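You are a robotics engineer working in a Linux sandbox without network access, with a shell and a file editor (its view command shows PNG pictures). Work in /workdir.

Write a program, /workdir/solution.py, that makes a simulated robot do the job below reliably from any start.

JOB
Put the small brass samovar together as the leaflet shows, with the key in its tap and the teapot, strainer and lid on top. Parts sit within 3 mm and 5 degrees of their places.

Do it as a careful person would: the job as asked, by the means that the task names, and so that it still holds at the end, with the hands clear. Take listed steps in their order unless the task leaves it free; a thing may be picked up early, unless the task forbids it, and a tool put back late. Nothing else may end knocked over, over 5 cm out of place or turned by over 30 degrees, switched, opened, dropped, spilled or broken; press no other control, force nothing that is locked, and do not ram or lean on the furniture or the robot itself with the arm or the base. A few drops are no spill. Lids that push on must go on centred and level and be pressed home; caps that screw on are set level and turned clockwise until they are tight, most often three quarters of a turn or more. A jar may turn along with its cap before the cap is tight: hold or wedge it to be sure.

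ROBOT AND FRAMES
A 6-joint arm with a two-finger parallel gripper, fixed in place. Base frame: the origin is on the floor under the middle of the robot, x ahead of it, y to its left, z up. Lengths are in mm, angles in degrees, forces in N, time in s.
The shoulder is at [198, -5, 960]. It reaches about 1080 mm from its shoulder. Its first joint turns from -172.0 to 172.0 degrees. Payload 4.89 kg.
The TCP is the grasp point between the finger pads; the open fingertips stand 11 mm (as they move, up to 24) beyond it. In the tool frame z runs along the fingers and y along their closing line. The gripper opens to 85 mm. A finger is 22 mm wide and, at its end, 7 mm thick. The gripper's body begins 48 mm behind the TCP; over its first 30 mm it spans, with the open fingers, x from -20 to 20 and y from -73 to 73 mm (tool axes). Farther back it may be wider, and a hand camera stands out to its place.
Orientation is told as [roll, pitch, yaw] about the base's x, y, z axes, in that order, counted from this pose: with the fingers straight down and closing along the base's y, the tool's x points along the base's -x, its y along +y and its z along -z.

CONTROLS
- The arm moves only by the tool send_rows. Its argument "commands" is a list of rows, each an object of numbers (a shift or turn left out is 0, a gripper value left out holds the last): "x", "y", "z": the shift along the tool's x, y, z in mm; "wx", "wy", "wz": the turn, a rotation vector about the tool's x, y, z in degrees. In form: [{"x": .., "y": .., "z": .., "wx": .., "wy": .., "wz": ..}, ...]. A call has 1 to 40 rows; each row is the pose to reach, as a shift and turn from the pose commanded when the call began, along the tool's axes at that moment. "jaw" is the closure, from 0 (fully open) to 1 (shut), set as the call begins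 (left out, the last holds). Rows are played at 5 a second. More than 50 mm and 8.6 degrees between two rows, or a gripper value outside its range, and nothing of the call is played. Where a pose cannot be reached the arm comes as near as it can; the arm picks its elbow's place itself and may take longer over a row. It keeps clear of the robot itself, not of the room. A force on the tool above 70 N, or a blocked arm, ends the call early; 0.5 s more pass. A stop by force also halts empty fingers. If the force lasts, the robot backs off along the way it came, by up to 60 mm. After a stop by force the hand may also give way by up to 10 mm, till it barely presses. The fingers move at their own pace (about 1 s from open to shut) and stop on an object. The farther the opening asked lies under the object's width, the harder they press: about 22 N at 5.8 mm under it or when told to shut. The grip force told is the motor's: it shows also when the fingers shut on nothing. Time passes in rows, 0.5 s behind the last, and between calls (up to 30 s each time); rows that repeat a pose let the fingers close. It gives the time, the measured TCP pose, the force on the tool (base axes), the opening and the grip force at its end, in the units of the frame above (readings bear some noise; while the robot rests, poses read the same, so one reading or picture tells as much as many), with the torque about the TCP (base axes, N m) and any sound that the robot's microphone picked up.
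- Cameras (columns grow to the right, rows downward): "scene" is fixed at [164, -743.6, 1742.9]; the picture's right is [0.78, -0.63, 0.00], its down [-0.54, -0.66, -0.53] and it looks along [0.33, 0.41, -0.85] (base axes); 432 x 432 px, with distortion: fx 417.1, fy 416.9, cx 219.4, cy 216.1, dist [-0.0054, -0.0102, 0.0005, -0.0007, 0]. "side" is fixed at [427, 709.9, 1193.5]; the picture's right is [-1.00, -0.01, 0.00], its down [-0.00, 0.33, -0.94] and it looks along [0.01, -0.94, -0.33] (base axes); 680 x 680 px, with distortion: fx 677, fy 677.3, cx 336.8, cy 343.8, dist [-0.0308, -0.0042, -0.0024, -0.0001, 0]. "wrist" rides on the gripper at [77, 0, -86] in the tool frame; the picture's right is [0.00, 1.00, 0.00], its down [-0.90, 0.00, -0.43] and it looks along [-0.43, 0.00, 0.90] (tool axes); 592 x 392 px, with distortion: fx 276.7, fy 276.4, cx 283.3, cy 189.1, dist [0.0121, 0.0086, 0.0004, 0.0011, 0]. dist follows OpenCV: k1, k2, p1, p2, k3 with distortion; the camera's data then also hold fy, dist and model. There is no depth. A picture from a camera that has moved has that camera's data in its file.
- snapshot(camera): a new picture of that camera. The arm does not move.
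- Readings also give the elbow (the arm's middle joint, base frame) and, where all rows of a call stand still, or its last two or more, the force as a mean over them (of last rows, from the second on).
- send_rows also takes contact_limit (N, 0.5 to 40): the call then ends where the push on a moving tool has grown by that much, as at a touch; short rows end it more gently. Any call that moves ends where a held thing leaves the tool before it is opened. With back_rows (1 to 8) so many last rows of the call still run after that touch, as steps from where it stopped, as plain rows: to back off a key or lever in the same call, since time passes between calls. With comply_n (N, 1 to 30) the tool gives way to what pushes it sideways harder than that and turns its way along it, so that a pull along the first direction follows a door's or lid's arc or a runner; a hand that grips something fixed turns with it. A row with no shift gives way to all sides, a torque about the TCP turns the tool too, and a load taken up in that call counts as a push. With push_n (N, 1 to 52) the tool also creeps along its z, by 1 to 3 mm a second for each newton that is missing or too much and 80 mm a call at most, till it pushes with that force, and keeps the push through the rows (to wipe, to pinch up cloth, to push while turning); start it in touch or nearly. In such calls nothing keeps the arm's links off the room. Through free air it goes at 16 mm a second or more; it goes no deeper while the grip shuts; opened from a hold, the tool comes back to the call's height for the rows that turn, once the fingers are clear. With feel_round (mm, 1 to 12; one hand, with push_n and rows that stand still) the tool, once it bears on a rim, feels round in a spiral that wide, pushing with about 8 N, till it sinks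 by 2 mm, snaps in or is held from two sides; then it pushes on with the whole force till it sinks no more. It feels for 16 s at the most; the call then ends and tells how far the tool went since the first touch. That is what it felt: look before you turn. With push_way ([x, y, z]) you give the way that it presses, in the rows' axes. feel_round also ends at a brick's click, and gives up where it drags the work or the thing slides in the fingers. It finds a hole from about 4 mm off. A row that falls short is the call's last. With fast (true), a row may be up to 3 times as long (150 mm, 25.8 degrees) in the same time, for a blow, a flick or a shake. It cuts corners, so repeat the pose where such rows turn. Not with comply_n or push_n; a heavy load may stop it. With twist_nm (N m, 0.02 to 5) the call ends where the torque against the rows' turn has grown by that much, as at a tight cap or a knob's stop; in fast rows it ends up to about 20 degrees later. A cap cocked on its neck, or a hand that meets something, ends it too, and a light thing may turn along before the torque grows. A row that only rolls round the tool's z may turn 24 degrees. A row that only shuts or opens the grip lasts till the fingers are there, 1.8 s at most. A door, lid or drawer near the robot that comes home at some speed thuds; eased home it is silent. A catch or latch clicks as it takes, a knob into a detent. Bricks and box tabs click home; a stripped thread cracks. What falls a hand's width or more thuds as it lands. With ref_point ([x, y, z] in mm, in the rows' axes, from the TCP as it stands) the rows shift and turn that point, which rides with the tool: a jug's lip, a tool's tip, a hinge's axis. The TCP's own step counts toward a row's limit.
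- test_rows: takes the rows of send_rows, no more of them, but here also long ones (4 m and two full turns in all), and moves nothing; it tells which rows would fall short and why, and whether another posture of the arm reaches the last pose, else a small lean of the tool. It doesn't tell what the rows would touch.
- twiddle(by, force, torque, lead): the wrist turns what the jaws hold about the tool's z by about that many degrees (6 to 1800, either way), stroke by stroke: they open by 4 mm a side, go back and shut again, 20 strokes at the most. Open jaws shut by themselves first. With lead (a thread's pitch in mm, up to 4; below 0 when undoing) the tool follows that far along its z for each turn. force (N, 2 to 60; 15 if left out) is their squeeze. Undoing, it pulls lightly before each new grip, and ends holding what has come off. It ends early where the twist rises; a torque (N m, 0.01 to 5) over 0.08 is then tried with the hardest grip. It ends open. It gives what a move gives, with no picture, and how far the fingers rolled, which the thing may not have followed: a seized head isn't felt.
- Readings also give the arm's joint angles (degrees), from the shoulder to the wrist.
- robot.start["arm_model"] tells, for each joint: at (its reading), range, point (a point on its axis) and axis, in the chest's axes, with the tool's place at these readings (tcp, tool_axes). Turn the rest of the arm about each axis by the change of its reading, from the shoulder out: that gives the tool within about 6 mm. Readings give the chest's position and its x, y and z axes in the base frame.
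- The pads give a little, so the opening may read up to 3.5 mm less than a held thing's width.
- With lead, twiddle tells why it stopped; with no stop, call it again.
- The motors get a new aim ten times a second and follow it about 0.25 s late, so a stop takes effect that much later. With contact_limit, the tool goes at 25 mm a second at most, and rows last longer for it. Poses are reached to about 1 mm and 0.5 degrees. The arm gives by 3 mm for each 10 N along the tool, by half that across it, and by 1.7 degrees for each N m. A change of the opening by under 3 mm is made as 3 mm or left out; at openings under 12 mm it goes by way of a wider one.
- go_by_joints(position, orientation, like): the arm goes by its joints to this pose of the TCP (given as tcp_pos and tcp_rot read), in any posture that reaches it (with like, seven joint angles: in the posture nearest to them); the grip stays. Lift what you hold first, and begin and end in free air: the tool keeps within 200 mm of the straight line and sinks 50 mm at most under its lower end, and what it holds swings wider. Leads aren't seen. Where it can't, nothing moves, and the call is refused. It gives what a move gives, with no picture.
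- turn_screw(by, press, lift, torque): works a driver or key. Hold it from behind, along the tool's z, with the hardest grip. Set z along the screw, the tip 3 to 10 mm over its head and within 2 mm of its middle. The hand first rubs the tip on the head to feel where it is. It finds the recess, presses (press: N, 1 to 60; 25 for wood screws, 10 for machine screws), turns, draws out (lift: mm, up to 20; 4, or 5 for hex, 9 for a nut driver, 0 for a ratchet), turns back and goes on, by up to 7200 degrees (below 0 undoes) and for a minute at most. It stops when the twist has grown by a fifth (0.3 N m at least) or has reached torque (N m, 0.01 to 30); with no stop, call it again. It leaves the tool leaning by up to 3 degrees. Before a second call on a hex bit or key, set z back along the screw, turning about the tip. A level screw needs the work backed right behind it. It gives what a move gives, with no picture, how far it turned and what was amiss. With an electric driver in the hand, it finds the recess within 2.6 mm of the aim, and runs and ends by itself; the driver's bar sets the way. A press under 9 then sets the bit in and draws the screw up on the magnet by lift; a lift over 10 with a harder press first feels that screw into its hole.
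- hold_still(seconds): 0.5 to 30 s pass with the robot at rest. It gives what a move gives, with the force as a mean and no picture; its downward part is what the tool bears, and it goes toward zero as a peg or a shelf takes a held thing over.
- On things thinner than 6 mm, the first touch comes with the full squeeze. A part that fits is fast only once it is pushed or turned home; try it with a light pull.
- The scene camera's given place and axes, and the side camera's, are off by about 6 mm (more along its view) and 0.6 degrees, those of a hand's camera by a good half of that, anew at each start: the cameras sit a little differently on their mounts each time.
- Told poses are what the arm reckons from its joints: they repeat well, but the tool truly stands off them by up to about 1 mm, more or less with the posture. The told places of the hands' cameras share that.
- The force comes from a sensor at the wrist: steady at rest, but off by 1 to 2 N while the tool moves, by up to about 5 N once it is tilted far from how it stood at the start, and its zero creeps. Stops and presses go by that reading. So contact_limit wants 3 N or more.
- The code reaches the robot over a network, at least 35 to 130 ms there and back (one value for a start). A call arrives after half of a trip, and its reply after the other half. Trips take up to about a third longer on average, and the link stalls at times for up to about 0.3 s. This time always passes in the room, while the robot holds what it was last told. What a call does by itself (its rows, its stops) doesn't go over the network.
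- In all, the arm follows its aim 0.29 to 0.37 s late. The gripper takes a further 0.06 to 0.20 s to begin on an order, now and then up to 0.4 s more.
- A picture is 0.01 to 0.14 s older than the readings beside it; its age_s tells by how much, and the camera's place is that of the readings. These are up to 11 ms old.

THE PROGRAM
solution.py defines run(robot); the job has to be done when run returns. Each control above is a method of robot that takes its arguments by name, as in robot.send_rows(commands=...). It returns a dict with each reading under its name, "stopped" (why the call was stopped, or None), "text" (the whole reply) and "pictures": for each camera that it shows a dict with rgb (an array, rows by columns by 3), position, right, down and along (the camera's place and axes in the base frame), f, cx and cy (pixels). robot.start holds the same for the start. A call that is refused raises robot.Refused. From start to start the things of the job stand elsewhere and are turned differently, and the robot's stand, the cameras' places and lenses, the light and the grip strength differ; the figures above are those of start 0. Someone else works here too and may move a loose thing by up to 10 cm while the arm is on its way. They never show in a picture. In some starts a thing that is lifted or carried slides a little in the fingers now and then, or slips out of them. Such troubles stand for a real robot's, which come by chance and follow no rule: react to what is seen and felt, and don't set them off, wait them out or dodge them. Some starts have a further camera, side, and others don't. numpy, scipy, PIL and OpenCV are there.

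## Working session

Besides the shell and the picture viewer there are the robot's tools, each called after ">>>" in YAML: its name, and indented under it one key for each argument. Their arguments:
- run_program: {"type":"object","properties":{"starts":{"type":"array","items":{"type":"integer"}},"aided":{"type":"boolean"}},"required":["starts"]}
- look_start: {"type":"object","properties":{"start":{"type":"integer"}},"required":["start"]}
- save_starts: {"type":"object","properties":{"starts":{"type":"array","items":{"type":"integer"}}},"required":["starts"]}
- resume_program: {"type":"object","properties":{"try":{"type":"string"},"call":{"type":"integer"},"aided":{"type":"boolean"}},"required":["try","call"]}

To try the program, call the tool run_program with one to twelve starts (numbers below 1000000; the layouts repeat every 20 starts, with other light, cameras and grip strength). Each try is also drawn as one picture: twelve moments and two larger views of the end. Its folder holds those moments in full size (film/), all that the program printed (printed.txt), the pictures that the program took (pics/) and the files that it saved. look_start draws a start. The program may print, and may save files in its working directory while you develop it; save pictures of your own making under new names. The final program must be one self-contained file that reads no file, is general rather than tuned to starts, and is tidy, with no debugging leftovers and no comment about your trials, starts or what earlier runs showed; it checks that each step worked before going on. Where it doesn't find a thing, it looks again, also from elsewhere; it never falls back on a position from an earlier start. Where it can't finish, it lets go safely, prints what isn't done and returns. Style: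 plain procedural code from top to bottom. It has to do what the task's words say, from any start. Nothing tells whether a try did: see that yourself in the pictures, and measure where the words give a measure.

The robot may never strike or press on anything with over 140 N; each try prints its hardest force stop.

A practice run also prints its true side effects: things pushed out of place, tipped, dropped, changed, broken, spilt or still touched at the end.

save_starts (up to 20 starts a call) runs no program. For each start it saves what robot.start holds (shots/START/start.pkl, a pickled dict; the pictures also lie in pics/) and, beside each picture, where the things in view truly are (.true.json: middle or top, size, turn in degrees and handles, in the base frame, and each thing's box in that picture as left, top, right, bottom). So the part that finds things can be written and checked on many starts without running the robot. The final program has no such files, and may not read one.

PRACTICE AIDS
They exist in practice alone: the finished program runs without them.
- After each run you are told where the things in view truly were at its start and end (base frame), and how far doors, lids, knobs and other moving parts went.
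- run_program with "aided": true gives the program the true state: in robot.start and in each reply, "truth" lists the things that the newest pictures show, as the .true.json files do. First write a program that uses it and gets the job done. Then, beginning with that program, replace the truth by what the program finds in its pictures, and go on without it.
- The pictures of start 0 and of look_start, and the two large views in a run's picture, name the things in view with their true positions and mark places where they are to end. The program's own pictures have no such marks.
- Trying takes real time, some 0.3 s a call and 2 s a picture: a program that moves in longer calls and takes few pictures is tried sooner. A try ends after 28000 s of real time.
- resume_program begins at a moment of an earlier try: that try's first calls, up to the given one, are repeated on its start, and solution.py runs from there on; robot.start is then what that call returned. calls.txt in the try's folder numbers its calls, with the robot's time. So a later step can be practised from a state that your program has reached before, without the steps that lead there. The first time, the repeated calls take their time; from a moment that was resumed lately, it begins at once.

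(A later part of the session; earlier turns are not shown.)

```bash
cd /workdir; ls; wc -l src/*.py spy.py; cat build.sh; cat spy.py
```

```text
__pycache__
ba.py
ba_pieces.pkl
ba_state.pkl
build.sh
collect.py
collect2.py
dev.py
explore1.py
explore2.py
explore3.py
explore4.py
explore5.py
fake.py
lib0.py
pics
prep.pkl
prep.py
runs
shots
solution.py
spy.py
src
start0
t1.py
t10.py
t11.py
t12.py
t13.py
t2.py
t3.py
t4.py
t5.py
t6.py
t7.py
t8.py
t9.py
v
vis.py
  270 src/a_shapes.py
  151 src/b_fit.py
  187 src/c_find.py
  187 src/d_motion.py
  100 src/e_look.py
  295 src/f_task.py
   59 spy.py
 1249 total
#!/bin/sh
# build.sh dev | final
cd /workdir; if [ "$1" = dev ]; then cat src/[a-y]_*.py spy.py > solution.py; else cat src/[a-y]_*.py > solution.py; fi; python3 -m py_compile solution.py && wc -l solution.py


# ================= development wrapper (not part of the final program)
import pickle, time, traceback
_TN={'samovar foot':'foot','fire grate':'grate','samovar boiler':'boiler','tap key':'key','teapot crown':'crown','small rose teapot':'teapot','tea strainer':'strainer','small rose teapot lid':'teapot lid','samovar leaflet':'leaflet'}
_D=dict(T={},pics=[],log=[],S=None,n=0,t=0,tag='')
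class _Spy:
    def __init__(s,r): s.r=r; s.start=r.start; s.Refused=r.Refused; s.t=time.time(); s.eat(r.start)
    def eat(s,q):
        for t in q.get('truth',[]): _D['T'][_TN.get(t['name'],t['name'])]=t
        _D['t']=q.get('time',_D['t'])
    def __getattr__(s,k):
        def f(**kw):
            _D['n']+=1
            if _D['n']>900 or time.time()-s.t>2400: raise RuntimeError('guard')
            q=getattr(s.r,k)(**kw); s.eat(q)
            if k=='snapshot':
                S=_D['S']; p=dict(q['pictures']['wrist']); p['rgb']=cv2.imencode('.webp',p['rgb'],[cv2.IMWRITE_WEBP_QUALITY,101])[1] if 0 else p['rgb']
                _D['pics'].append(dict(p,T=dict(_D['T']),w=S['opening'],mount=S['mount'],poses=dict(S['poses']),held=S['held'],tag=_D['tag'],call=_D['n']))
            elif q.get('stopped') or 'sound' in q.get('text','') or 'thud' in q.get('text',''): _log('   STOP',q['stopped'],q.get('sound',''),q['wrist_force'])
            return q
        return f
def _log(*a): _D['log'].append(f"[{_D['n']} p{len(_D['pics'])-1} {_D['t']:.0f}s] "+' '.join(map(str,a)))
def _err(n,pose):
    t=_D['T'].get(n)
    if t is None: return ''
    off={'boiler':[0,-24.5],'teapot':[-4,0]}.get(n,[0,0]); c=apply(pose,[*off,t['size'][2]/2])
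    return f"err{np.round(c-t['centre'],1)} tilt {angle(pose[:3,2],UP):.1f}/{t['tilt']} dyaw {wrap(heading(pose[:3,0])-t['yaw'],PERIOD.get(n,1e-9)):.1f}"
def _wrap(name,after):
    f=globals()[name]
    def g(s,*a,**k):
        _D['S']=s; old=_D['tag']; _D['tag']=name+' '+str(a[0] if a and isinstance(a[0],str) else ''); pre=s['held']
        r=f(s,*a,**k); _D['tag']=old
        m=after(s,r,a,pre)
        if m is not None: _log(name,m)
        return r
    globals()[name]=g
_bf=best_fit
def best_fit(views,mount,name,*a,**k):
    r=_bf(views,mount,name,*a,**k); _D['m',name]=np.round(r[1],2); return r
def _deg(e): return np.round(e*[1,1,1,57.3,57.3,57.3],1)
_wrap('take_stock',lambda s,r,a,p:f"table {s['table']:.1f} mount {_deg(pose_error(s['mount'],TOLD_MOUNT))} missing {[n for n in SHAPES if n not in s['poses']]}")
_wrap('survey',lambda s,r,a,p:'')
_wrap('locate',lambda s,r,a,p:f"{a[0]} {_D['m',a[0]]} {_err(a[0],s['poses'][a[0]])}")
_wrap('plan_grip',lambda s,r,a,p:f"lean {angle(r[0][:3,2],-UP):.0f} closing {heading(r[0][:3,1]):.0f} tcp z {r[0][2,3]:.1f} open {r[1]}")
_wrap('pick',lambda s,r,a,p:None if r else f"FAILED {a[0]} w {s['opening']} {_D['m',a[0]]}")
_wrap('check_in_hand',lambda s,r,a,p:f"w {s['opening']} {_D['m',a[0]]} change {_deg(pose_error(s['held'][1]@frame(p[1][:3,:3].T,GRIPS[a[0]][1]*UP),p[1]@frame(p[1][:3,:3].T,GRIPS[a[0]][1]*UP)))} {_err(a[0],s['tool']@s['held'][1])}" if r else f"LOST w {s['opening']}")
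_wrap('check_below',lambda s,r,a,p:None if r else 'MOVED')
_wrap('lower',lambda s,r,a,p:f"short {r:.1f} force {np.round(np.subtract(s['reply']['wrist_force'],_D['f0']),1)}")
_wrap('move_exactly',lambda s,r,a,p:_D.update(f0=s['reply']['wrist_force']))
_wrap('inspect',lambda s,r,a,p:f"{a[0]} {_D['m',a[0]]} seat {np.round(seat_error(s,a[0]),1)} {_err(a[0],s['poses'][a[0]])}" if r else f"{a[0]} NOT THERE {_D['m',a[0]]}")
_run=run
def run(robot):
    try: _run(_Spy(robot))
    except Exception: print(traceback.format_exc()[-900:]); _log(traceback.format_exc())
    finally:
        open('log.txt','w').write('\n'.join(_D['log'])+'\n')
        S={k:v for k,v in _D['S'].items() if k not in('robot','view','reply')}
        pickle.dump((S,_D['pics']),open('pics.pkl','wb'))
```

```bash
cd /workdir; cat src/a_shapes.py src/b_fit.py
```

```text
"""Assembles the small brass samovar as its leaflet shows.

Every part is modelled as a few turned (lathe) pieces. The hand camera finds the
parts by matching the models' outlines to its pictures, on the table, in the hand
and on the growing samovar. Lengths are in mm and poses are 4 x 4 matrices.
"""
import cv2
import numpy as np
from scipy.spatial import cKDTree
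from scipy.spatial.transform import Rotation

UP = np.array([0.0, 0.0, 1.0])
BOARD = 9.0  # thickness of the felt boards


# ---------------------------------------------------------------- geometry

def unit(v):
    v = np.asarray(v, float)
    return v / np.maximum(np.linalg.norm(v, axis=-1, keepdims=True), 1e-9)


def frame(rot=np.eye(3), pos=(0, 0, 0)):
    pose = np.eye(4)
    pose[:3, :3], pose[:3, 3] = rot, pos
    return pose


def shift(*xyz):
    return frame(pos=np.ravel(xyz))


def turn(axis, degrees):
    return frame(Rotation.from_rotvec(unit(axis) * degrees, degrees=True).as_matrix())


def inverse(pose):
    return frame(pose[:3, :3].T, -pose[:3, :3].T @ pose[:3, 3])


def apply(pose, points):
    return np.asarray(points, float) @ pose[:3, :3].T + pose[:3, 3]


def angle(a, b):
    return np.degrees(np.arccos(np.clip(unit(a) @ unit(b), -1, 1)))


def wrap(degrees, period=360):
    return (degrees + period / 2) % period - period / 2


def heading(v):
    return np.degrees(np.arctan2(v[1], v[0]))


def swing(a, b):
    """The shortest rotation that takes direction a to direction b."""
    axis = np.cross(a, b)
    return turn(axis if np.linalg.norm(axis) > 1e-9 else np.cross(a, [1, 0.1, 0]), angle(a, b))


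# ---------------------------------------------------------------- shapes

def lathe(colour, profile, origin=(0, 0, 0), axis=UP):
    """A turned piece. The profile runs anticlockwise; (r, z, 1) marks a crease that shows."""
    return [(colour, profile, shift(origin) @ swing(UP, axis))]


def pipe(colour, *joints):
    """A bent rod through joints (x, y, z, radius)."""
    pieces = []
    for a, b in zip(np.array(joints[:-1], float), np.array(joints[1:], float)):
        length = np.linalg.norm(b[:3] - a[:3])
        pieces += lathe(colour, [(0, 0), (a[3], 0, -1), (b[3], length, -1), (0, length)], a[:3], b[:3] - a[:3])
    return pieces


PIECES = {
    "foot": lathe("brass", [
        (0, 0), (51.5, 0), (52.2, 5.8, 1), (47, 8.5), (44, 9), (29, 20), (24.5, 27), (25, 31), (30.3, 31),
        (31.2, 36, 1), (22.2, 36), (22.2, 41.5), (19.6, 46, 1), (0, 46)]),
    "grate": lathe("brass", [
        (0, 0), (28.5, 0), (28.5, 3), (27, 6), (27, 20), (28.4, 22), (28.4, 26, 1), (22.2, 26), (22.2, 29.5), (19.6, 34),
        (17.8, 34, 1), (17.8, 30), (0, 30)]),
    "boiler": lathe("brass", [
        (0, 0), (28.5, 0), (28.5, 5), (27, 8), (40, 17), (49, 28), (54.5, 39), (53.5, 43), (53.5, 91), (54.7, 94),
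        (54.9, 104.8, 1), (51.1, 104.8, 1), (51, 40), (17.2, 40), (17.2, 140), (15.1, 140, 1), (15.1, 10), (0, 10)])
    + lathe("brass", [(0, 17), (6, 18), (7.5, 25), (8.5, 39), (9.1, 41.2, 1), (5.1, 41.2, 1), (5, 25), (0, 25)],
            (0, -80, 0))
    + pipe("brass", (0, -50, 31, 5), (0, -73, 31, 5))
    + pipe("brass", (0, -87, 31, 4), (0, -95, 31, 4), (0, -99.5, 26, 4), (0, -101, 11, 4))
    + [piece for s in (-1, 1) for piece in
       lathe("wood", [(0, -18), (4.7, -18), (6.8, -10), (6.8, 10), (4.7, 18), (0, 18)], (79 * s, 0, 97), (0, 1, 0))
       + pipe("brass", (49 * s, 22, 77, 2.5), (68 * s, 22, 80, 2.5), (79 * s, 22, 97, 2.5))
       + pipe("brass", (49 * s, -22, 77, 2.5), (68 * s, -22, 80, 2.5), (79 * s, -22, 97, 2.5))],
    "key": lathe("brass", [
        (0, 0), (3.2, 0), (3.8, 3), (4, 17), (7, 17), (7.5, 19.7), (4, 22.6), (3.1, 27), (0, 27)])
    + [piece for centre in ((-7.5, 0, 32.5), (7.5, 0, 32.5), (0, 0, 42.5)) for piece in
       lathe("brass", [(3.6, 0), (5, -2), (6.5, -1.8), (7.5, 0), (6.5, 1.8), (5, 2)], centre, (0, 1, 0))],
    "boiler lid": lathe("brass", [
        (47.7, 0), (50, 0), (51, 6), (55.7, 6.3), (56.3, 9.5, 1), (42.7, 16), (24.5, 21.5), (24.3, 27, 1),
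        (18.6, 27, 1), (18.6, 20, -1), (47, 6)])
    + [piece for s in (-1, 1) for piece in
       lathe("wood", [(0, 20), (4.2, 20), (7.2, 26.5), (6.4, 33), (4.6, 38), (0, 38)], (42 * s, 0, 0))],
    "crown": lathe("brass", [
        (19.1, 0), (23.5, 0), (23.5, 3), (22.2, 6), (22, 17), (27.4, 25), (29.3, 33.5), (30.2, 36, 1), (27.1, 36, 1),
        (25.4, 27), (19.3, 25.6)]),
    "teapot": lathe("pale", [
        (0, 0), (24.3, 0), (24.5, 9), (33.4, 15), (38.8, 23.6), (40.7, 32), (39.1, 41.4), (32.5, 51.4), (24, 56),
        (24.3, 64, 1), (21.2, 64, 1), (20.4, 55), (35, 35), (22, 12), (0, 12)])
    + pipe("pale", (-37, 0, 27, 7), (-50, 0, 33, 6), (-57, 0, 48, 4.5), (-69, 0, 63, 3.5))
    + pipe("pale", (30, 0, 51, 3.7), (47, 0, 57, 3.7), (57, 0, 52.5, 3.7), (60, 0, 43, 3.7), (55, 0, 33, 3.7),
           (38, 0, 25, 3.7)),
    "strainer": lathe("pale", [
        (0, 0), (16.7, 0), (19.6, 3.5), (19.8, 34), (24.2, 34), (24.7, 36, 1), (18.4, 36, 1), (18, 3), (0, 2)]),
    "teapot lid": lathe("pale", [
        (0, 0), (15, 0), (16, 7), (24.7, 7), (25.2, 8.8), (17.4, 14.5), (6, 17), (0, 17)])
    + lathe("brass", [(0, 17), (4, 17), (6.9, 20.7), (7.1, 29), (3.8, 32), (0, 32)]),
    "holder": lathe("pine", [(0, 0), (13, 0), (13, 22, 1), (4.7, 22, 1), (4.7, 4), (0, 4)]),
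}


def build_shape(pieces):
    """Samples a part's circles, its flanks and its skin, and fills a 1 mm grid with its body."""
    circles, flanks, skin, colours = [], [], [], []
    for colour, profile, place in pieces:
        corner = np.array([v[:2] for v in profile], float)
        side = np.roll(corner, -1, 0) - corner
        normal = unit(side[:, ::-1] * [1, -1])
        rot = place[:3, :3]

        def around(r, spacing):
            phi = np.linspace(0, 2 * np.pi, max(6, int(2 * np.pi * r / spacing)), endpoint=False)
            return np.c_[np.cos(phi), np.sin(phi), 0 * phi] @ rot.T

        for k, (r, z) in enumerate(corner):
            mark = profile[k][2] if len(profile[k]) > 2 else 0
            convex = normal[k - 1] @ side[k] < 0
            if r > 0 and mark >= 0 and convex:
                out = around(r, np.clip(r / 12, 1.2, 4))
                circles.append(np.c_[apply(place, z * UP) + r * out, np.cross(rot[:, 2], out),
                                     normal[k - 1, 0] * out + normal[k - 1, 1] * rot[:, 2],
                                     normal[k, 0] * out + normal[k, 1] * rot[:, 2], np.full(len(out), mark)])
            count = max(1, round(np.linalg.norm(side[k]) / 3))
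            for r, z in corner[k] + np.outer((np.arange(count) + 0.5) / count, side[k]):
                if r > 0:
                    flanks.append(np.r_[apply(place, z * UP), rot[:, 2], r, normal[k]])
                    out = around(r, 3.5)
                    skin.append(np.c_[apply(place, z * UP) + r * out, normal[k, 0] * out + normal[k, 1] * rot[:, 2]])
                    colours += [colour] * len(out)
    circles, skin = np.vstack(circles), np.vstack(skin)
    cloud = np.vstack([circles[:, :3], skin[:, :3]])
    low = np.floor(cloud.min(0)) - 3
    body = np.zeros((np.ceil(cloud.max(0)) + 4 - low).astype(int), bool)
    for _, profile, place in pieces:
        corner = np.array([v[:2] for v in profile], float)
        z0, (radius, z1) = corner[:, 1].min() - 1, corner.max(0) + 1
        section = np.zeros((int(4 * (z1 - z0)) + 1, int(4 * radius) + 1), np.uint8)
        cv2.fillPoly(section, [np.int32(np.round(4 * (corner - [0, z0])))], 1)
        box = apply(place, [(x, y, z) for x in (-radius, radius) for y in (-radius, radius) for z in (z0, z1)]) - low
        span = [slice(max(0, int(a)), min(n, int(b) + 1)) for a, b, n in zip(box.min(0), box.max(0), body.shape)]
        local = apply(inverse(place), np.moveaxis(np.mgrid[tuple(span)], 0, -1) + low)
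        row = np.clip(np.round(4 * (local[..., 2] - z0)), 0, section.shape[0] - 1).astype(int)
        col = np.clip(np.round(4 * np.hypot(local[..., 0], local[..., 1])), 0, section.shape[1] - 1).astype(int)
        body[tuple(span)] |= section[row, col] > 0
    sparse = cloud[np.unique(np.floor(cloud / 4), axis=0, return_index=True)[1]]
    return dict(circles=circles, flanks=np.array(flanks), skin=skin, colours=np.array(colours), cloud=sparse,
                spacing=4, body=body, low=low, height=cloud[:, 2].max(), radius=np.hypot(*cloud[:, :2].T).max())


def build_leaflet(half=210, foot=96, ridge=39, height=265):
    """The leaflet stands like a tent; only its front is matched."""
    slope, normal = np.array([0, foot + ridge, height]), unit([0, -height, foot + ridge])
    corners = np.array([(-half, -foot, 0), (half, -foot, 0), (half, ridge, height), (-half, ridge, height)], float)
    edges = [np.r_[point, unit(b - a), normal, np.cross(unit(b - a), normal), 1]
             for a, b in zip(corners, np.roll(corners, -1, 0)) for point in np.linspace(a, b, 40)[1:-1]]
    front = np.array([(x, -foot, 0) + f * slope for x in np.linspace(-half, half, 43) for f in np.linspace(0, 1, 31)])
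    back = front + np.outer(1 - front[:, 2] / height, (0, 2 * foot, 0))
    return dict(circles=np.array(edges), flanks=np.zeros((0, 9)), skin=np.c_[front, np.tile(normal, (len(front), 1))],
                colours=np.full(len(front), "pale"), cloud=np.vstack([front, back]), spacing=10,
                body=np.zeros((2, 2, 2), bool), low=np.zeros(3), height=height, radius=half)


SHAPES = {name: build_shape(pieces) for name, pieces in PIECES.items()} | {"leaflet": build_leaflet()}
PERIOD = {"boiler": 360, "key": 180, "boiler lid": 180, "teapot": 360}  # of the parts that are not round


def outline(shape, eye):
    """Points, tangents and outward directions of the edges that face an eye (part's frame)."""
    c = shape["circles"]
    sight = unit(eye - c[:, :3])
    before, after = (sight * c[:, 6:9]).sum(1), (sight * c[:, 9:12]).sum(1)
    c = c[(before * after < 0) | ((c[:, 12] > 0) & (before > 0))]
    points, tangents, outward = [c[:, :3]], [c[:, 3:6]], [unit(c[:, 6:9] + c[:, 9:12])]
    f = shape["flanks"][np.abs(shape["flanks"][:, 7]) > 0.1]
    centre, axis, r, n_r, n_z = f[:, :3], f[:, 3:6], f[:, 6:7], f[:, 7:8], f[:, 8:9]
    along = ((eye - centre) * axis).sum(1, keepdims=True)
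    across = eye - centre - along * axis
    cos = (r - n_z / n_r * along) / np.maximum(np.linalg.norm(across, axis=1, keepdims=True), 1e-6)
    keep = (np.abs(cos) < 0.95).ravel() & (n_r.ravel() > 0)
    for side in (-1, 1):
        out = cos * unit(across) + side * np.sqrt(np.maximum(0, 1 - cos ** 2)) * np.cross(axis, unit(across))
        points.append((centre + r * out)[keep])
        tangents.append((n_r * axis - n_z * out)[keep])
        outward.append((n_r * out + n_z * axis)[keep])
    return np.vstack(points), np.vstack(tangents), np.vstack(outward)


def hidden_by_part(shape, points, eye):
    """Which sight lines from points to an eye pass through a part (all in the part's frame)."""
    size = np.array(shape["body"].shape)
    start, way = points - shape["low"], unit(eye - points) + 1e-9
    ends = np.stack([-start / way, (size - 1 - start) / way])
    near, far = np.maximum(ends.min(0).max(1), 1.5), ends.max(0).min(1)
    hidden, crossing = np.zeros(len(points), bool), far > near
    if crossing.any():
        steps = np.minimum(near[crossing, None] + np.arange(0, (far - near).max(), 1.2), far[crossing, None])
        cell = (start[crossing, None] + steps[..., None] * way[crossing, None] + 0.5).astype(np.int32)
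        hidden[crossing] = shape["body"][cell[..., 0], cell[..., 1], cell[..., 2]].any(1)
    return hidden


# ---------------------------------------------------------------- the robot's own shape

TOLD_MOUNT = shift(76.8, 0, -86.2) @ turn(UP, 90) @ turn((1, 0, 0), -25.5)


def tip_reach(opening):
    """How far the fingertips stand beyond the TCP."""
    return np.sqrt(57.5 ** 2 - (opening / 2 - 5.7) ** 2) - 33


def hand_boxes(opening):
    """Fingers, links, palm and camera as boxes (low corner, high corner) in the tool frame."""
    h, tip = opening / 2, tip_reach(opening)
    finger = np.array([[(-11, h, tip - 38), (11, h + 7.5, tip)],
                       [(-7.5, h + 7, tip - 38), (7.5, h + 14.5, tip - 6)],
                       [(-14, h, tip - 46), (14, h + 22, tip - 35)],
                       [(-18, h, tip - 58), (18, h + 33, tip - 42)],
                       [(-20, min(h, 6), -95), (20, max(h + 33, 63), tip - 55)]])
    other = np.sort(finger * [1, -1, 1], axis=1)
    return np.concatenate([finger, other, [[(-38, -43, -150), (38, 43, -70)], [(30, -30, -150), (102, 30, -70)]]])


def hidden_by_hand(opening, points, eye):
    """Which sight lines from points to the hand's camera pass the fingers (tool frame)."""
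    boxes = hand_boxes(opening)[:-1] + np.array([-1.0, 1.0])[:, None] * [0.8, 0.2, 0.8]
    ends = (boxes[None] - points[:, None, None]) / (eye - points + 1e-9)[:, None, None]
    return (np.maximum(ends.min(2).max(2), 0) < np.minimum(ends.max(2).min(2), 1)).any(1)


def arm_posture(tool, shoulder):
    """Shoulder-to-wrist span, wrist roll and its zero direction, and the links as (from, to, radius)."""
    way = tool[:3, 2]
    knuckle = tool[:3, 3] - 242 * way
    flat = knuckle - shoulder
    pan = np.arctan2(flat[1], flat[0]) - np.arcsin(min(1, 134 / max(np.hypot(*flat[:2]), 1)))
    ahead, left = np.array([np.cos(pan), np.sin(pan), 0]), np.array([-np.sin(pan), np.cos(pan), 0])
    zero = unit(np.cross(left, way))
    wrist = knuckle + 100 * zero
    x, z = (wrist - shoulder) @ ahead, wrist[2] - shoulder[2]
    span = np.hypot(x, z)
    rise = np.arctan2(z, x) + np.arccos(np.clip((span ** 2 + 425 ** 2 - 392 ** 2) / (2 * 425 * span), -1, 1))
    elbow = shoulder + 425 * (np.cos(rise) * ahead + np.sin(rise) * UP)
    roll = np.degrees(np.arctan2(np.cross(zero, tool[:3, 0]) @ way, zero @ tool[:3, 0]))
    links = [(knuckle + 95 * way, knuckle - 25 * way, 48), (knuckle, wrist + 25 * zero, 48),
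             (wrist, wrist - 150 * left, 48), (wrist - 127 * left, elbow + 7 * left, 48),
             (elbow - 10 * left, elbow + 165 * left, 66), (elbow + 138 * left, shoulder + 138 * left, 62)]
    return span, roll, zero, links


# ---------------------------------------------------------------- pictures and pose fitting

def camera_pose(picture):
    axes = Rotation.from_matrix(np.c_[picture["right"], picture["down"], picture["along"]])
    return frame(axes.as_matrix(), picture["position"])


def make_view(picture, told_mount, opening):
    """An undistorted hand-camera picture with the tool pose at which it was taken."""
    lens = np.array([[picture["f"], 0, picture["cx"]], [0, picture.get("fy", picture["f"]), picture["cy"]], [0, 0, 1]])
    image = np.asarray(picture["rgb"], np.float32)
    grid = cv2.initUndistortRectifyMap(lens, np.array(picture.get("dist", np.zeros(5)), float), None, lens,
                                       image.shape[1::-1], cv2.CV_32FC1)
    image = cv2.remap(image, *grid, cv2.INTER_CUBIC, borderMode=cv2.BORDER_REPLICATE)
    image = cv2.GaussianBlur(image, (0, 0), 0.6)
    dy, dx = np.gradient(image, axis=(0, 1))
    xx, yy, xy = (dx * dx).sum(2), (dy * dy).sum(2), (dx * dy).sum(2)
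    edges = np.dstack([xx - yy, 2 * xy]) / (xx + yy + 9 ** 2)[..., None]  # edge directions as doubled angles
    return dict(image=image, edges=edges, focal=lens[[0, 1], [0, 1]], middle=lens[:2, 2],
                tool=camera_pose(picture) @ inverse(told_mount), opening=opening)


def sample(image, pixels):
    return cv2.remap(image, np.float32(pixels), None, cv2.INTER_LINEAR)


def project(view, in_camera):
    return in_camera[..., :2] / np.maximum(in_camera[..., 2:], 1) * view["focal"] + view["middle"]


def in_picture(view, pixels, border):
    return ((pixels > border) & (pixels < np.array(view["image"].shape[1::-1]) - 1 - border)).all(-1)


def in_sight(view, mount, points, blockers):
    """Which points (base frame) the camera sees past the fingers and the given (name, pose) parts."""
    camera = view["tool"] @ mount
    seen = in_picture(view, project(view, apply(inverse(camera), points)), 6)
    seen &= ~hidden_by_hand(view["opening"], apply(inverse(view["tool"]), points), mount[:3, 3])
    for name, pose in blockers:
        if seen.any():
            back = inverse(pose)
            seen[seen] = ~hidden_by_part(SHAPES[name], apply(back, points[seen]), apply(back, camera[:3, 3]))
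    return seen


def visible_edges(view, mount, name, pose, others):
    """The part's edge points and tangents (its own frame) that show in a view."""
    points, tangents, outward = outline(SHAPES[name], apply(inverse(pose) @ view["tool"], mount[:3, 3]))
    seen = in_sight(view, mount, apply(pose, points + 1.1 * outward), [(name, pose), *others])
    return points[seen], tangents[seen]


def edge_pixels(view, to_camera, points, tangents):
    pixels = project(view, apply(to_camera, points))
    along = unit(project(view, apply(to_camera, points + 0.1 * tangents)) - pixels)
    return pixels, along[:, ::-1] * [1, -1]


def nearest_edges(view, pixels, normals, reach):
    """Offset along each normal to the likeliest colour step within reach, and the step's strength."""
    steps = np.arange(-reach - 1, reach + 1.1, 0.5)
    line = pixels[:, None] + steps[:, None] * normals[:, None]
    profile = 0
    for aside in (-1.2, 0, 1.2):
        where = np.float32(line + aside * (normals[:, ::-1] * [1, -1])[:, None])
        profile += cv2.remap(view["image"], where, None, cv2.INTER_LINEAR, borderMode=cv2.BORDER_REPLICATE) / 3
    slope = np.linalg.norm(profile[:, 2:] - profile[:, :-2], axis=2)
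    left, mid, right = slope[:, :-2], slope[:, 1:-1], slope[:, 2:]
    merit = ((mid >= left) & (mid > right)) * mid / (mid + 25) * np.exp(-(steps[2:-2] / reach) ** 2)
    rows, best = np.arange(len(pixels)), merit.argmax(1)
    left, mid, right = left[rows, best], mid[rows, best], right[rows, best]
    offset = steps[2:-2][best] + np.clip(0.25 * (right - left) / np.maximum(2 * mid - left - right, 1e-3), -0.25, 0.25)
    return offset, np.where(merit[rows, best] > 0, mid ** 2 / (mid ** 2 + 8 ** 2), 0)


def edge_scores(view, pixels, normals, shifts):
    """How well an outline lies on the picture's edges under each of the shifts."""
    doubled = np.c_[normals[:, 0] ** 2 - normals[:, 1] ** 2, 2 * normals[:, 0] * normals[:, 1]]
    found = sample(view["edges"], np.float32(shifts)[:, None] + np.float32(pixels))
    return found.reshape(len(shifts), -1) @ np.float32(doubled).ravel() / len(pixels)


def common_shift(view, pixels, normals, reach):
    """Like nearest_edges, but the whole outline moves as one."""
    shifts = np.mgrid[-reach:reach + 1, -reach:reach + 1].reshape(2, -1).T
    scores = edge_scores(view, pixels, normals, shifts)
    best = (scores - 0.1 * ((shifts / reach) ** 2).sum(1) * scores.max()).argmax()
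    return normals @ shifts[best], np.full(len(pixels), max(scores[best], 0) ** 2)


def nudge(step):
    return frame(Rotation.from_rotvec(step[3:]).as_matrix(), step[:3])


def pose_error(pose, reference):
    """Shift and rotation vector (radians) from reference to pose, in the reference's frame."""
    change = inverse(reference) @ pose
    return np.r_[change[:3, 3], Rotation.from_matrix(change[:3, :3]).as_rotvec()]


def edge_equations(view, mount, pose, points, tangents, reach):
    """Edge offsets in pixels, their strengths, and their derivatives by the part's and the camera's pose."""
    to_camera = inverse(view["tool"] @ mount) @ pose
    pixels, normals = edge_pixels(view, to_camera, points, tangents)
    offset, strength = (common_shift if reach > 6 else nearest_edges)(view, pixels, normals, reach)
    p = apply(to_camera, points)
    pull = normals * view["focal"] / p[:, 2:]
    pull = np.c_[pull, -(pull * p[:, :2]).sum(1) / p[:, 2]]
    local = pull @ to_camera[:3, :3]
    return offset, strength, np.c_[local, np.cross(points, local), -pull, -np.cross(p, pull)]


def fit_pose(views, mount, name, pose, slack=(20, 20), others=(), reaches=(5, 4, 3, 2.5, 2, 1.5, 1.5),
             about=np.eye(4), free_mount=False):
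    """Moves a part's model (and on request the camera's mount) until its edges lie on those in the views.

    slack tells how far the given pose is trusted, as (mm, degrees) or as six values along and about the
    axes of the frame "about" on the part. Returns the pose, each view's share of matching edges, and the mount.
    """
    slack = np.repeat(slack, 6 // len(slack)) * np.repeat([1, np.pi / 180], 3)
    trust = np.r_[slack, [5] * 3, [0.012] * 3] ** -2.0
    pose, back = pose @ about, inverse(about)
    first_pose, first_mount, count = pose, mount, 12 if free_mount else 6
    for k, reach in enumerate(reaches):
        if k % 3 == 0:
            edges = [visible_edges(view, mount, name, pose @ back, others) for view in views]
        normal, right = np.diag(trust), -trust * np.r_[pose_error(pose, first_pose), pose_error(mount, first_mount)]
        matches = np.full(len(views), np.nan)
        for i, (view, (points, tangents)) in enumerate(zip(views, edges)):
            if len(points) >= 12:
                offset, weight, slopes = edge_equations(
                    view, mount, pose, apply(back, points), tangents @ about[:3, :3], reach)
                matches[i] = np.mean(weight * np.exp(-(offset / 0.9) ** 2))
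                if reach <= 6:
                    weight = weight / (1 + (offset / (0.35 * reach)) ** 2) ** 2
                normal = normal + slopes.T @ (slopes * weight[:, None])
                right = right + slopes.T @ (weight * offset)
        step = np.linalg.solve(normal[:count, :count], right[:count])
        pose = pose @ nudge(step[:6])
        if free_mount:
            mount = mount @ nudge(step[6:])
    return pose @ back, matches, mount


def best_fit(views, mount, name, poses, slack, **options):
    """Fits the part from each of the poses. Returns the best pose and its matches (0 where it doesn't show)."""
    fits = [fit_pose(views, mount, name, pose, slack, **options)[:2] for pose in poses]
    return max(((pose, np.nan_to_num(matches)) for pose, matches in fits), key=lambda fit: fit[1].sum())
```

```bash
cd /workdir; cat src/c_find.py src/d_motion.py
```

```text
# ---------------------------------------------------------------- finding things

WORK_AREA = np.array([(220, -900), (1000, 480)])  # the corners of all that is searched
LEANS = {"grate": 15, "boiler lid": 9, "crown": 18, "teapot": 20, "strainer": 20, "teapot lid": 22}  # on a board's edge


def plane_points(corners, z, step):
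    x, y = np.mgrid[corners[0][0]:corners[1][0]:step, corners[0][1]:corners[1][1]:step]
    return np.dstack([x, y, np.full(x.shape, float(z))])


def seen_at(s, view, image, points):
    """Samples an image that belongs to a view where it shows the points (rows by columns by 3)."""
    return sample(image, project(view, apply(inverse(view["tool"] @ s["mount"]), points)))


def cloth_colour(s, views):
    """The green cloth's colour, by which the light's cast is taken out."""
    points = plane_points(WORK_AREA, s["table"], 8)
    logs = np.log(np.vstack([seen_at(s, v, np.maximum(v["image"], 0), points).reshape(-1, 3) for v in views]) + 10)
    return np.median(logs[logs[:, 1] - (logs[:, 0] + logs[:, 2]) / 2 > 0.11], 0)


def clues(s, view, known):
    """A view's edges and colours, blanked where the hand and the known (name, pose) things show."""
    height, width = view["image"].shape[:2]
    rays = (np.dstack(np.meshgrid(np.arange(2, width, 4), np.arange(2, height, 4))) - view["middle"]) / view["focal"]
    points = apply(s["mount"], 300 * np.dstack([rays, np.ones(rays.shape[:2])])).reshape(-1, 3)
    taken = cv2.resize(np.uint8(hidden_by_hand(view["opening"], points, s["mount"][:3, 3])).reshape(rays.shape[:2]),
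                       (width, height), interpolation=cv2.INTER_NEAREST)
    for name, pose in known:
        points = apply(inverse(view["tool"] @ s["mount"]) @ pose, SHAPES[name]["cloud"])
        points = points[points[:, 2] > 30]
        pixels = project(view, points)
        inside = in_picture(view, pixels, -20)
        sizes = 0.7 * SHAPES[name]["spacing"] * view["focal"][0] / points[inside, 2] + 1.5
        for pixel, size in zip(np.round(pixels[inside]).astype(int).tolist(), sizes.astype(int).tolist()):
            cv2.circle(taken, pixel, size, 1, -1)
    free = np.float32(taken == 0)
    logs = np.log(np.maximum(view["image"], 0) + 10) - np.float32(s["cloth"])
    red, blue = logs[..., 0] - logs[..., 1], logs[..., 2] - logs[..., 1]

    def near(r, b, spread):
        return free * np.exp(-((red - r) ** 2 + (blue - b) ** 2) / spread ** 2)

    return dict(view, free=free, edges=view["edges"] * free[..., None], cloth=near(0, 0, 0.07),
                brass=free * np.clip((-blue - 0.08) / 0.15, 0, 1) * (red > 0.1), pale=near(0.205, 0.085, 0.055),
                wood=near(0.45, -0.03, 0.14), pine=near(0.3, -0.02, 0.09))


def colour_map(s, views, colour, points):
    """How well the views agree that the points have a colour."""
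    return (sum(seen_at(s, view, view[colour], points) for view in views)
            / (sum(seen_at(s, view, view["free"], points) for view in views) + 0.3))


def cloth_outline(s, views):
    points = plane_points(WORK_AREA, s["table"], 8)
    green = cv2.erode(colour_map(s, [clues(s, view, []) for view in views], "cloth", points), np.ones((3, 3))) > 0.4
    return cv2.convexHull(np.float32(points[green][:, :2]))


def inside_cloth(s, point):
    return cv2.pointPolygonTest(s["cloth outline"], (float(point[0]), float(point[1])), True)


def likely_spots(s, views, name, count):
    """Where on the table most of a part's colour shows."""
    shape = SHAPES[name]
    points = plane_points(WORK_AREA, s["table"] + BOARD / 2 + 0.7 * shape["height"], 4)
    found = colour_map(s, views, shape["colours"][0], points)
    size = min(shape["radius"], 50) / 4
    found = cv2.GaussianBlur(found, (0, 0), 0.6 * size)
    peaks = (found == cv2.dilate(found, np.ones((2 * int(size) + 1,) * 2))) & (found > 0.06)
    spots = points[peaks][np.argsort(-found[peaks])]
    return [spot[:2] for spot in spots if inside_cloth(s, spot) > -12][:count]


def search(s, views, name, poses, radius, step):
    """Shifts each pose sideways, within radius, to where edges and colours suit it. Returns (score, pose), best first."""
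    shape = SHAPES[name]
    shifts = plane_points([(-radius, -radius), (radius + 0.1, radius + 0.1)], 0, step).reshape(-1, 1, 3)
    found = []
    for pose in poses:
        edge, colour = np.zeros((2, len(shifts))), np.zeros((2, len(shifts)))
        for view in views:
            to_camera = inverse(view["tool"] @ s["mount"]) @ pose
            if not in_picture(view, project(view, to_camera[:3, 3]), -1.2 * (radius + shape["radius"])):
                continue
            eye, skin = inverse(to_camera)[:3, 3], shape["skin"]
            points, tangents, outward = outline(shape, eye)
            rim = np.arange(0, len(points), 1 + len(points) // 200)
            rim = rim[~hidden_by_part(shape, (points + 1.1 * outward)[rim], eye)]
            top = np.flatnonzero((skin[:, 3:] @ unit(eye) > 0.5) & (skin[:, 3:] @ pose[2, :3] > 0.2))
            top = top[::1 + len(top) // 100]
            top = top[~hidden_by_part(shape, skin[top, :3] + skin[top, 3:], eye)]
            if min(len(rim), len(top)) < 3:
                continue
            n = edge_pixels(view, to_camera, points[rim], tangents[rim])[1]
            doubled = np.c_[n[:, 0] ** 2 - n[:, 1] ** 2, 2 * n[:, 0] * n[:, 1]]
            where = project(view, np.float32(apply(to_camera, np.vstack([points[rim], skin[top, :3]])))
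                            + np.float32(shifts @ (pose[:3, :3] @ to_camera[:3, :3].T)))
            free, on_rim, on_top = sample(view["free"], where), where[:, :len(rim)], where[:, len(rim):]
            edge += (sample(view["edges"], on_rim) * doubled).sum(2).mean(1), free[:, :len(rim)].mean(1)
            tints = shape["colours"][top]
            colour += (sum(sample(view[tint], on_top[:, tints == tint]).sum(1) for tint in set(tints)) / len(top),
                       free[:, len(rim):].mean(1))
        scores = edge[0] / (edge[1] + 0.4) * colour[0] / (colour[1] + 0.4)
        found.append((scores.max(), shift(shifts[scores.argmax()]) @ pose))
    return ranked(found)


def ranked(found):
    return sorted(found, key=lambda item: -item[0])


def softened(views, point, blur):
    """The views with their edges blurred by so many mm at a point."""
    return [dict(view, edges=cv2.GaussianBlur(view["edges"], (0, 0), blur * view["focal"][0] / max(
        100, np.linalg.norm(apply(view["tool"], TOLD_MOUNT[:3, 3]) - point)))) for view in views]


def spun(pose, angles):
    return [pose @ turn(UP, yaw) for yaw in angles]


def leaned(pose, height, lean, count):
    """The pose, leaned to all sides about a point on its axis."""
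    return [pose @ shift(height * UP) @ turn((np.cos(a), np.sin(a), 0), lean) @ shift(-height * UP)
            for a in np.arange(count) * 2 * np.pi / count]


def refine(s, views, name, poses, slack):
    """The best fit from the poses, tried again from other leans and turns. Returns pose and matches."""
    blockers = [(other, pose) for other, pose in others(s, name)
                if np.linalg.norm((pose - poses[0])[:2, 3]) < SHAPES[other]["radius"] + 130]
    pose, matches = best_fit(views, s["mount"], name, poses, slack, others=blockers)
    for lean in (6, 11):
        if name in LEANS and 0.2 < matches.max() and matches[matches > 0].min() < 0.6:
            poses = [pose, *leaned(pose, 0.8 * SHAPES[name]["height"], lean, 5)]
            pose, matches = best_fit(views, s["mount"], name, poses, slack, others=blockers)
    if name in PERIOD and matches.max() > 0.2:
        poses = spun(pose, np.arange(0, PERIOD[name], 12 if name == "key" else 4))
        turns = search(s, softened(views, pose[:3, 3], 1.1), name, poses, 0, 1)
        poses = [pose, *spun(turns[0][1], range(0, PERIOD[name], 180))]
        pose, matches = best_fit(views, s["mount"], name, poses, slack, others=blockers)
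    return pose, matches


def settle(s, views, name, pose, radius):
    """Searches for a part that stands on the table near a pose, and fits it there."""
    height = SHAPES[name]["height"]
    upright = shift(*apply(pose, height / 2 * UP)[:2], s["table"]) @ turn(UP, heading(pose[:3, 0]))
    poses = [shift(0, 0, z) @ upright for z in {"foot": [0], "key": [0, BOARD, BOARD + 5]}.get(name, [0, BOARD])]
    if name in LEANS:
        poses += leaned(shift(0, 0, 6) @ upright, height / 2, LEANS[name], 8)
    if name == "key":
        poses = [turned for pose in poses for turned in spun(pose, np.arange(0, 180, 20))]
    found = search(s, softened(views, pose[:3, 3], 1.1), name, poses, radius, 2)
    if found[0][0] < 0.04:
        return found[0][1], np.zeros(len(views))
    return refine(s, views, name, [pose for _, pose in found[:3]], (5, 8) if name in LEANS else (5, 5, 5, 1, 1, 10))


def others(s, name):
    return [(other, pose) for other, pose in s["poses"].items() if other != name]


def detect(s, views, name):
    """The likeliest poses of a part anywhere on the table, best first, as (score, pose)."""
    views, shape = [clues(s, view, others(s, name)) for view in views], SHAPES[name]
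    poses = [settle(s, views, name, shift(*spot, s["table"]), 10 + 2 * round(min(shape["radius"], 60) / 8))[0]
             for spot in likely_spots(s, views, name, 4 if shape["radius"] > 20 else 8)]
    tree = obstacles(s, [name])
    poses = [pose for pose in poses if np.mean(tree.query(apply(pose, shape["cloud"]))[0] < 3.5) < 0.12]
    return search(s, views, name, poses, 0, 1)


def detect_leaflet(s, views):
    views = [clues(s, view, []) for view in views]
    poses = [shift(x, y, s["table"]) @ turn(UP, yaw) for x in (850, 1050) for y in (-450, -250, -50)
             for yaw in range(-120, -59, 5)]
    score, pose = search(s, softened(views, poses[0][:3, 3], 5), "leaflet", poses, 100, 10)[0]
    pose = fit_pose(views, s["mount"], "leaflet", pose, (20, 20, 3, 1, 1, 10), reaches=(10, 6, 6, 4, 3, 3))[0]
    return score, pose


# ---------------------------------------------------------------- moving the arm

class GiveUp(Exception):
    """A step that cannot be carried out."""


def note(s, reply):
    """Keeps a reply's readings. Tool poses are reckoned in the frame of the camera's told places."""
    rot = Rotation.from_euler("xyz", reply["tcp_rot"], degrees=True).as_matrix() @ np.diag([-1.0, 1, -1])
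    s.update(reply=reply, tool=frame(rot, reply["tcp_pos"] + s["offset"]), opening=max(0.0, reply["grip_width"]))
    return reply


def snapshot(s):
    view = make_view(s["robot"].snapshot(camera="wrist")["pictures"]["wrist"], TOLD_MOUNT, s["opening"])
    s["offset"] = s["offset"] + 0.6 * (view["tool"] - s["tool"])[:3, 3]
    s.update(tool=view["tool"], view=view)
    return view


def tool_pose(s, position, way, roll):
    """The tool pose with the fingers along way and the wrist rolled to the given reading."""
    zero = arm_posture(frame(np.c_[way, way, way], position), s["shoulder"])[2]
    x = turn(way, roll)[:3, :3] @ zero
    return frame(np.c_[x, np.cross(way, x), way], position)


def reachable(s, tool):
    span, roll = arm_posture(tool, s["shoulder"])[:2]
    return 230 < span < 806 and abs(roll) < 166 and tool[2, 2] < -0.3


def leg(s, start, end, pace=40, spin=8):
    """Poses along a straight line; the wrist rolls the way that stays within its range."""
    rolls = [arm_posture(pose, s["shoulder"])[1] for pose in (start, end)]

    def between(f):
        mix = start + f * (end - start)
        return tool_pose(s, mix[:3, 3], unit(mix[:3, 2]), rolls[0] + f * (rolls[1] - rolls[0]))

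    rough = [between(f) for f in np.linspace(0, 1, 7)]
    rate = 6 * max(np.degrees(np.linalg.norm(pose_error(a, b)[3:])) for a, b in zip(rough, rough[1:]))
    count = int(max(np.linalg.norm((end - start)[:3, 3]) / pace, rate / spin)) + 1
    return [between((k + 1) / count) for k in range(count)]


def move(s, *goals, pace=45, spin=8, opening=None, rest=0, **options):
    """Goes through the goals in straight lines. Returns why it stopped early, or None."""
    poses = []
    for start, end in zip((s["tool"], *goals), goals):
        poses += leg(s, start, end, pace, spin)
        if np.linalg.norm((end - start)[:3, 3]) > 15 or angle(start[:3, 0], end[:3, 0]) > 5:
            poses.append(end)
    poses += [goals[-1]] * rest
    if opening is not None:
        options["jaw"] = float(np.clip(1 - opening / 85, 0, 1))
    while poses:
        steps = [pose_error(pose, s["tool"]) for pose in poses[:40]]
        count = next((k for k, step in enumerate(steps) if k and np.linalg.norm(step[3:]) > 2.9), len(steps))
        rows = [dict(zip(("x", "y", "z", "wx", "wy", "wz"), map(float, np.r_[step[:3], np.degrees(step[3:])])))
                for step in steps[:count]]
        reply = note(s, s["robot"].send_rows(commands=rows, **options))
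        if reply["stopped"]:
            return reply["stopped"]
        if np.linalg.norm((poses[count - 1] - s["tool"])[:3, 3]) > 12:
            return "fell short"
        poses = poses[count:]
        if poses:
            poses = leg(s, s["tool"], poses[0], pace, spin)[:-1] + poses
    return None


def move_exactly(s, goal):
    for _ in range(3):
        stopped = move(s, goal, pace=20, spin=5, rest=2)
        if stopped or np.linalg.norm(pose_error(s["tool"], goal) * [1, 1, 1, 60, 60, 60]) < 0.4:
            return stopped
    return None


def set_jaws(s, opening):
    note(s, s["robot"].send_rows(commands=[{}, {}], jaw=float(np.clip(1 - opening / 85, 0, 1))))


def obstacles(s, skip=()):
    """All that is known to stand on the table, as a tree of points."""
    clouds = [apply(pose, SHAPES[name]["cloud"]) for name, pose in s["poses"].items() if name not in skip]
    return cKDTree(np.vstack(clouds + [np.zeros((1, 3))]))


def box_gap(points, boxes):
    """The least distance of points from boxes; negative inside."""
    if not len(points):
        return np.inf
    excess = np.maximum(boxes[None, :, 0] - points[:, None], points[:, None] - boxes[None, :, 1])
    return (np.linalg.norm(np.maximum(excess, 0), axis=2) + np.minimum(excess.max(2), 0)).min()


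def clearance(s, tree, tool, opening, load=None):
    """The gap, up to 40 mm, that hand, arm and load (points in the tool frame) leave to things and boards."""
    boxes = hand_boxes(opening)
    near = apply(inverse(tool), tree.data[tree.query_ball_point(apply(tool, (0, 0, -65)), 180)].reshape(-1, 3))
    near = near[(np.abs(near - [30, 0, -62]) < [112, 116, 128]).all(1)]
    lowest = tool[2, 3] + np.minimum(boxes[:, 0] * tool[2, :3], boxes[:, 1] * tool[2, :3]).sum(1).min()
    gaps = [40, box_gap(near, boxes), lowest - s["table"] - BOARD + 6]
    for a, b, radius in arm_posture(tool, s["shoulder"])[3]:
        gaps.append(tree.query(np.linspace(a, b, 10), distance_upper_bound=radius + 50)[0].min() - radius - 6)
    if load is not None:
        points = apply(tool, load)
        gaps += [tree.query(points, distance_upper_bound=40)[0].min() - 1, points[:, 2].min() - s["table"] - BOARD]
    return min(gaps)


def held_points(s):
    if s["held"]:
        cloud = SHAPES[s["held"][0]]["cloud"]
        return apply(s["held"][1], cloud[::1 + len(cloud) // 500])
    return None


def within_reach(s, tool):
    """The pose, drawn in toward the shoulder as far as the arm needs."""
    inward = unit((s["shoulder"] - tool[:3, 3]) * [1, 1, 0])
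    for _ in range(40):
        if arm_posture(tool, s["shoulder"])[0] > 800:
            tool = shift(8 * inward) @ tool
    return tool


def route(s, goal, opening):
    """Way points to the goal: straight if that is clear, else over the lowest clear level."""
    tree, load, start = obstacles(s), held_points(s), s["tool"]
    ends = [(pose[:3, 3], clearance(s, tree, pose, opening, load) - 2) for pose in (start, goal)]
    low, high = sorted((start[2, 3], goal[2, 3]))
    hang = 25 if load is None else start[2, 3] - apply(start, load)[:, 2].min()
    least = s["table"] + 80 + hang if np.linalg.norm((goal - start)[:2, 3]) > 130 else 0
    levels = [None] * bool(low >= least) + list(np.r_[max(least, low + 30):high:45,
                                                      max(least, high) + np.arange(0, 420, 35)])
    for margin in (25, 12):
        for level in levels:
            goals = [goal] if level is None else [
                within_reach(s, shift(0, 0, level - pose[2, 3]) @ pose) for pose in (start, goal)
                if level > pose[2, 3] + 1] + [goal]
            poses = (pose for a, b in zip([start] + goals, goals) for pose in leg(s, a, b, 22, 12))
            if all(arm_posture(pose, s["shoulder"])[0] < 810 and clearance(s, tree, pose, opening, load) >= min(
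                    margin, *(gap + 0.1 * max(0, np.linalg.norm(pose[:3, 3] - p) - 90) for p, gap in ends))
                   for pose in poses):
                return goals
    raise GiveUp("no clear way for the arm")


def travel(s, goal, opening=None):
    """Goes to the goal on a clear way. Returns why it stopped early, or None."""
    goals = route(s, goal, max(s["opening"], opening or 0))
    return move(s, *goals, pace=36 if s["held"] else 46, opening=opening)


def aimed(s, target, distance, roll, lean):
    """The tool pose, leaning outward, that has the target in the middle of the picture."""
    outward = unit((target - s["shoulder"]) * [1, 1, 0])
    way = np.sin(np.radians(lean)) * outward - np.cos(np.radians(lean)) * UP
    tool = shift(target)
    for _ in range(3):
        tool = tool_pose(s, tool[:3, 3], way, roll)
        tool[:3, 3] += target - apply(tool @ s["mount"], (0, 0, distance))
    return tool


def viewpoint(s, target, distance, rolls, lean=0, suits=lambda tool: True):
    """A clear, reachable pose to look at a target from, as near as may be to the first roll and the lean."""
    tree = obstacles(s)
    choices = [(more / 3 + 1.2 * abs(other - lean) + 5 * k, distance + more, roll, other) for k, roll in enumerate(rolls)
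               for more in (0, 30, 70, 130, 200) for other in {lean, 0, 12, 24, 36, 46}]
    for _, *choice in sorted(choices):
        tool = aimed(s, target, *choice)
        if reachable(s, tool) and clearance(s, tree, tool, 85) > 16 and suits(tool):
            return tool
    raise GiveUp("no place to look from")


def look_from(s, tool):
    stopped = travel(s, tool, 85)
    if stopped:
        raise GiveUp(f"the arm was stopped on its way: {stopped}")
    return snapshot(s)
```

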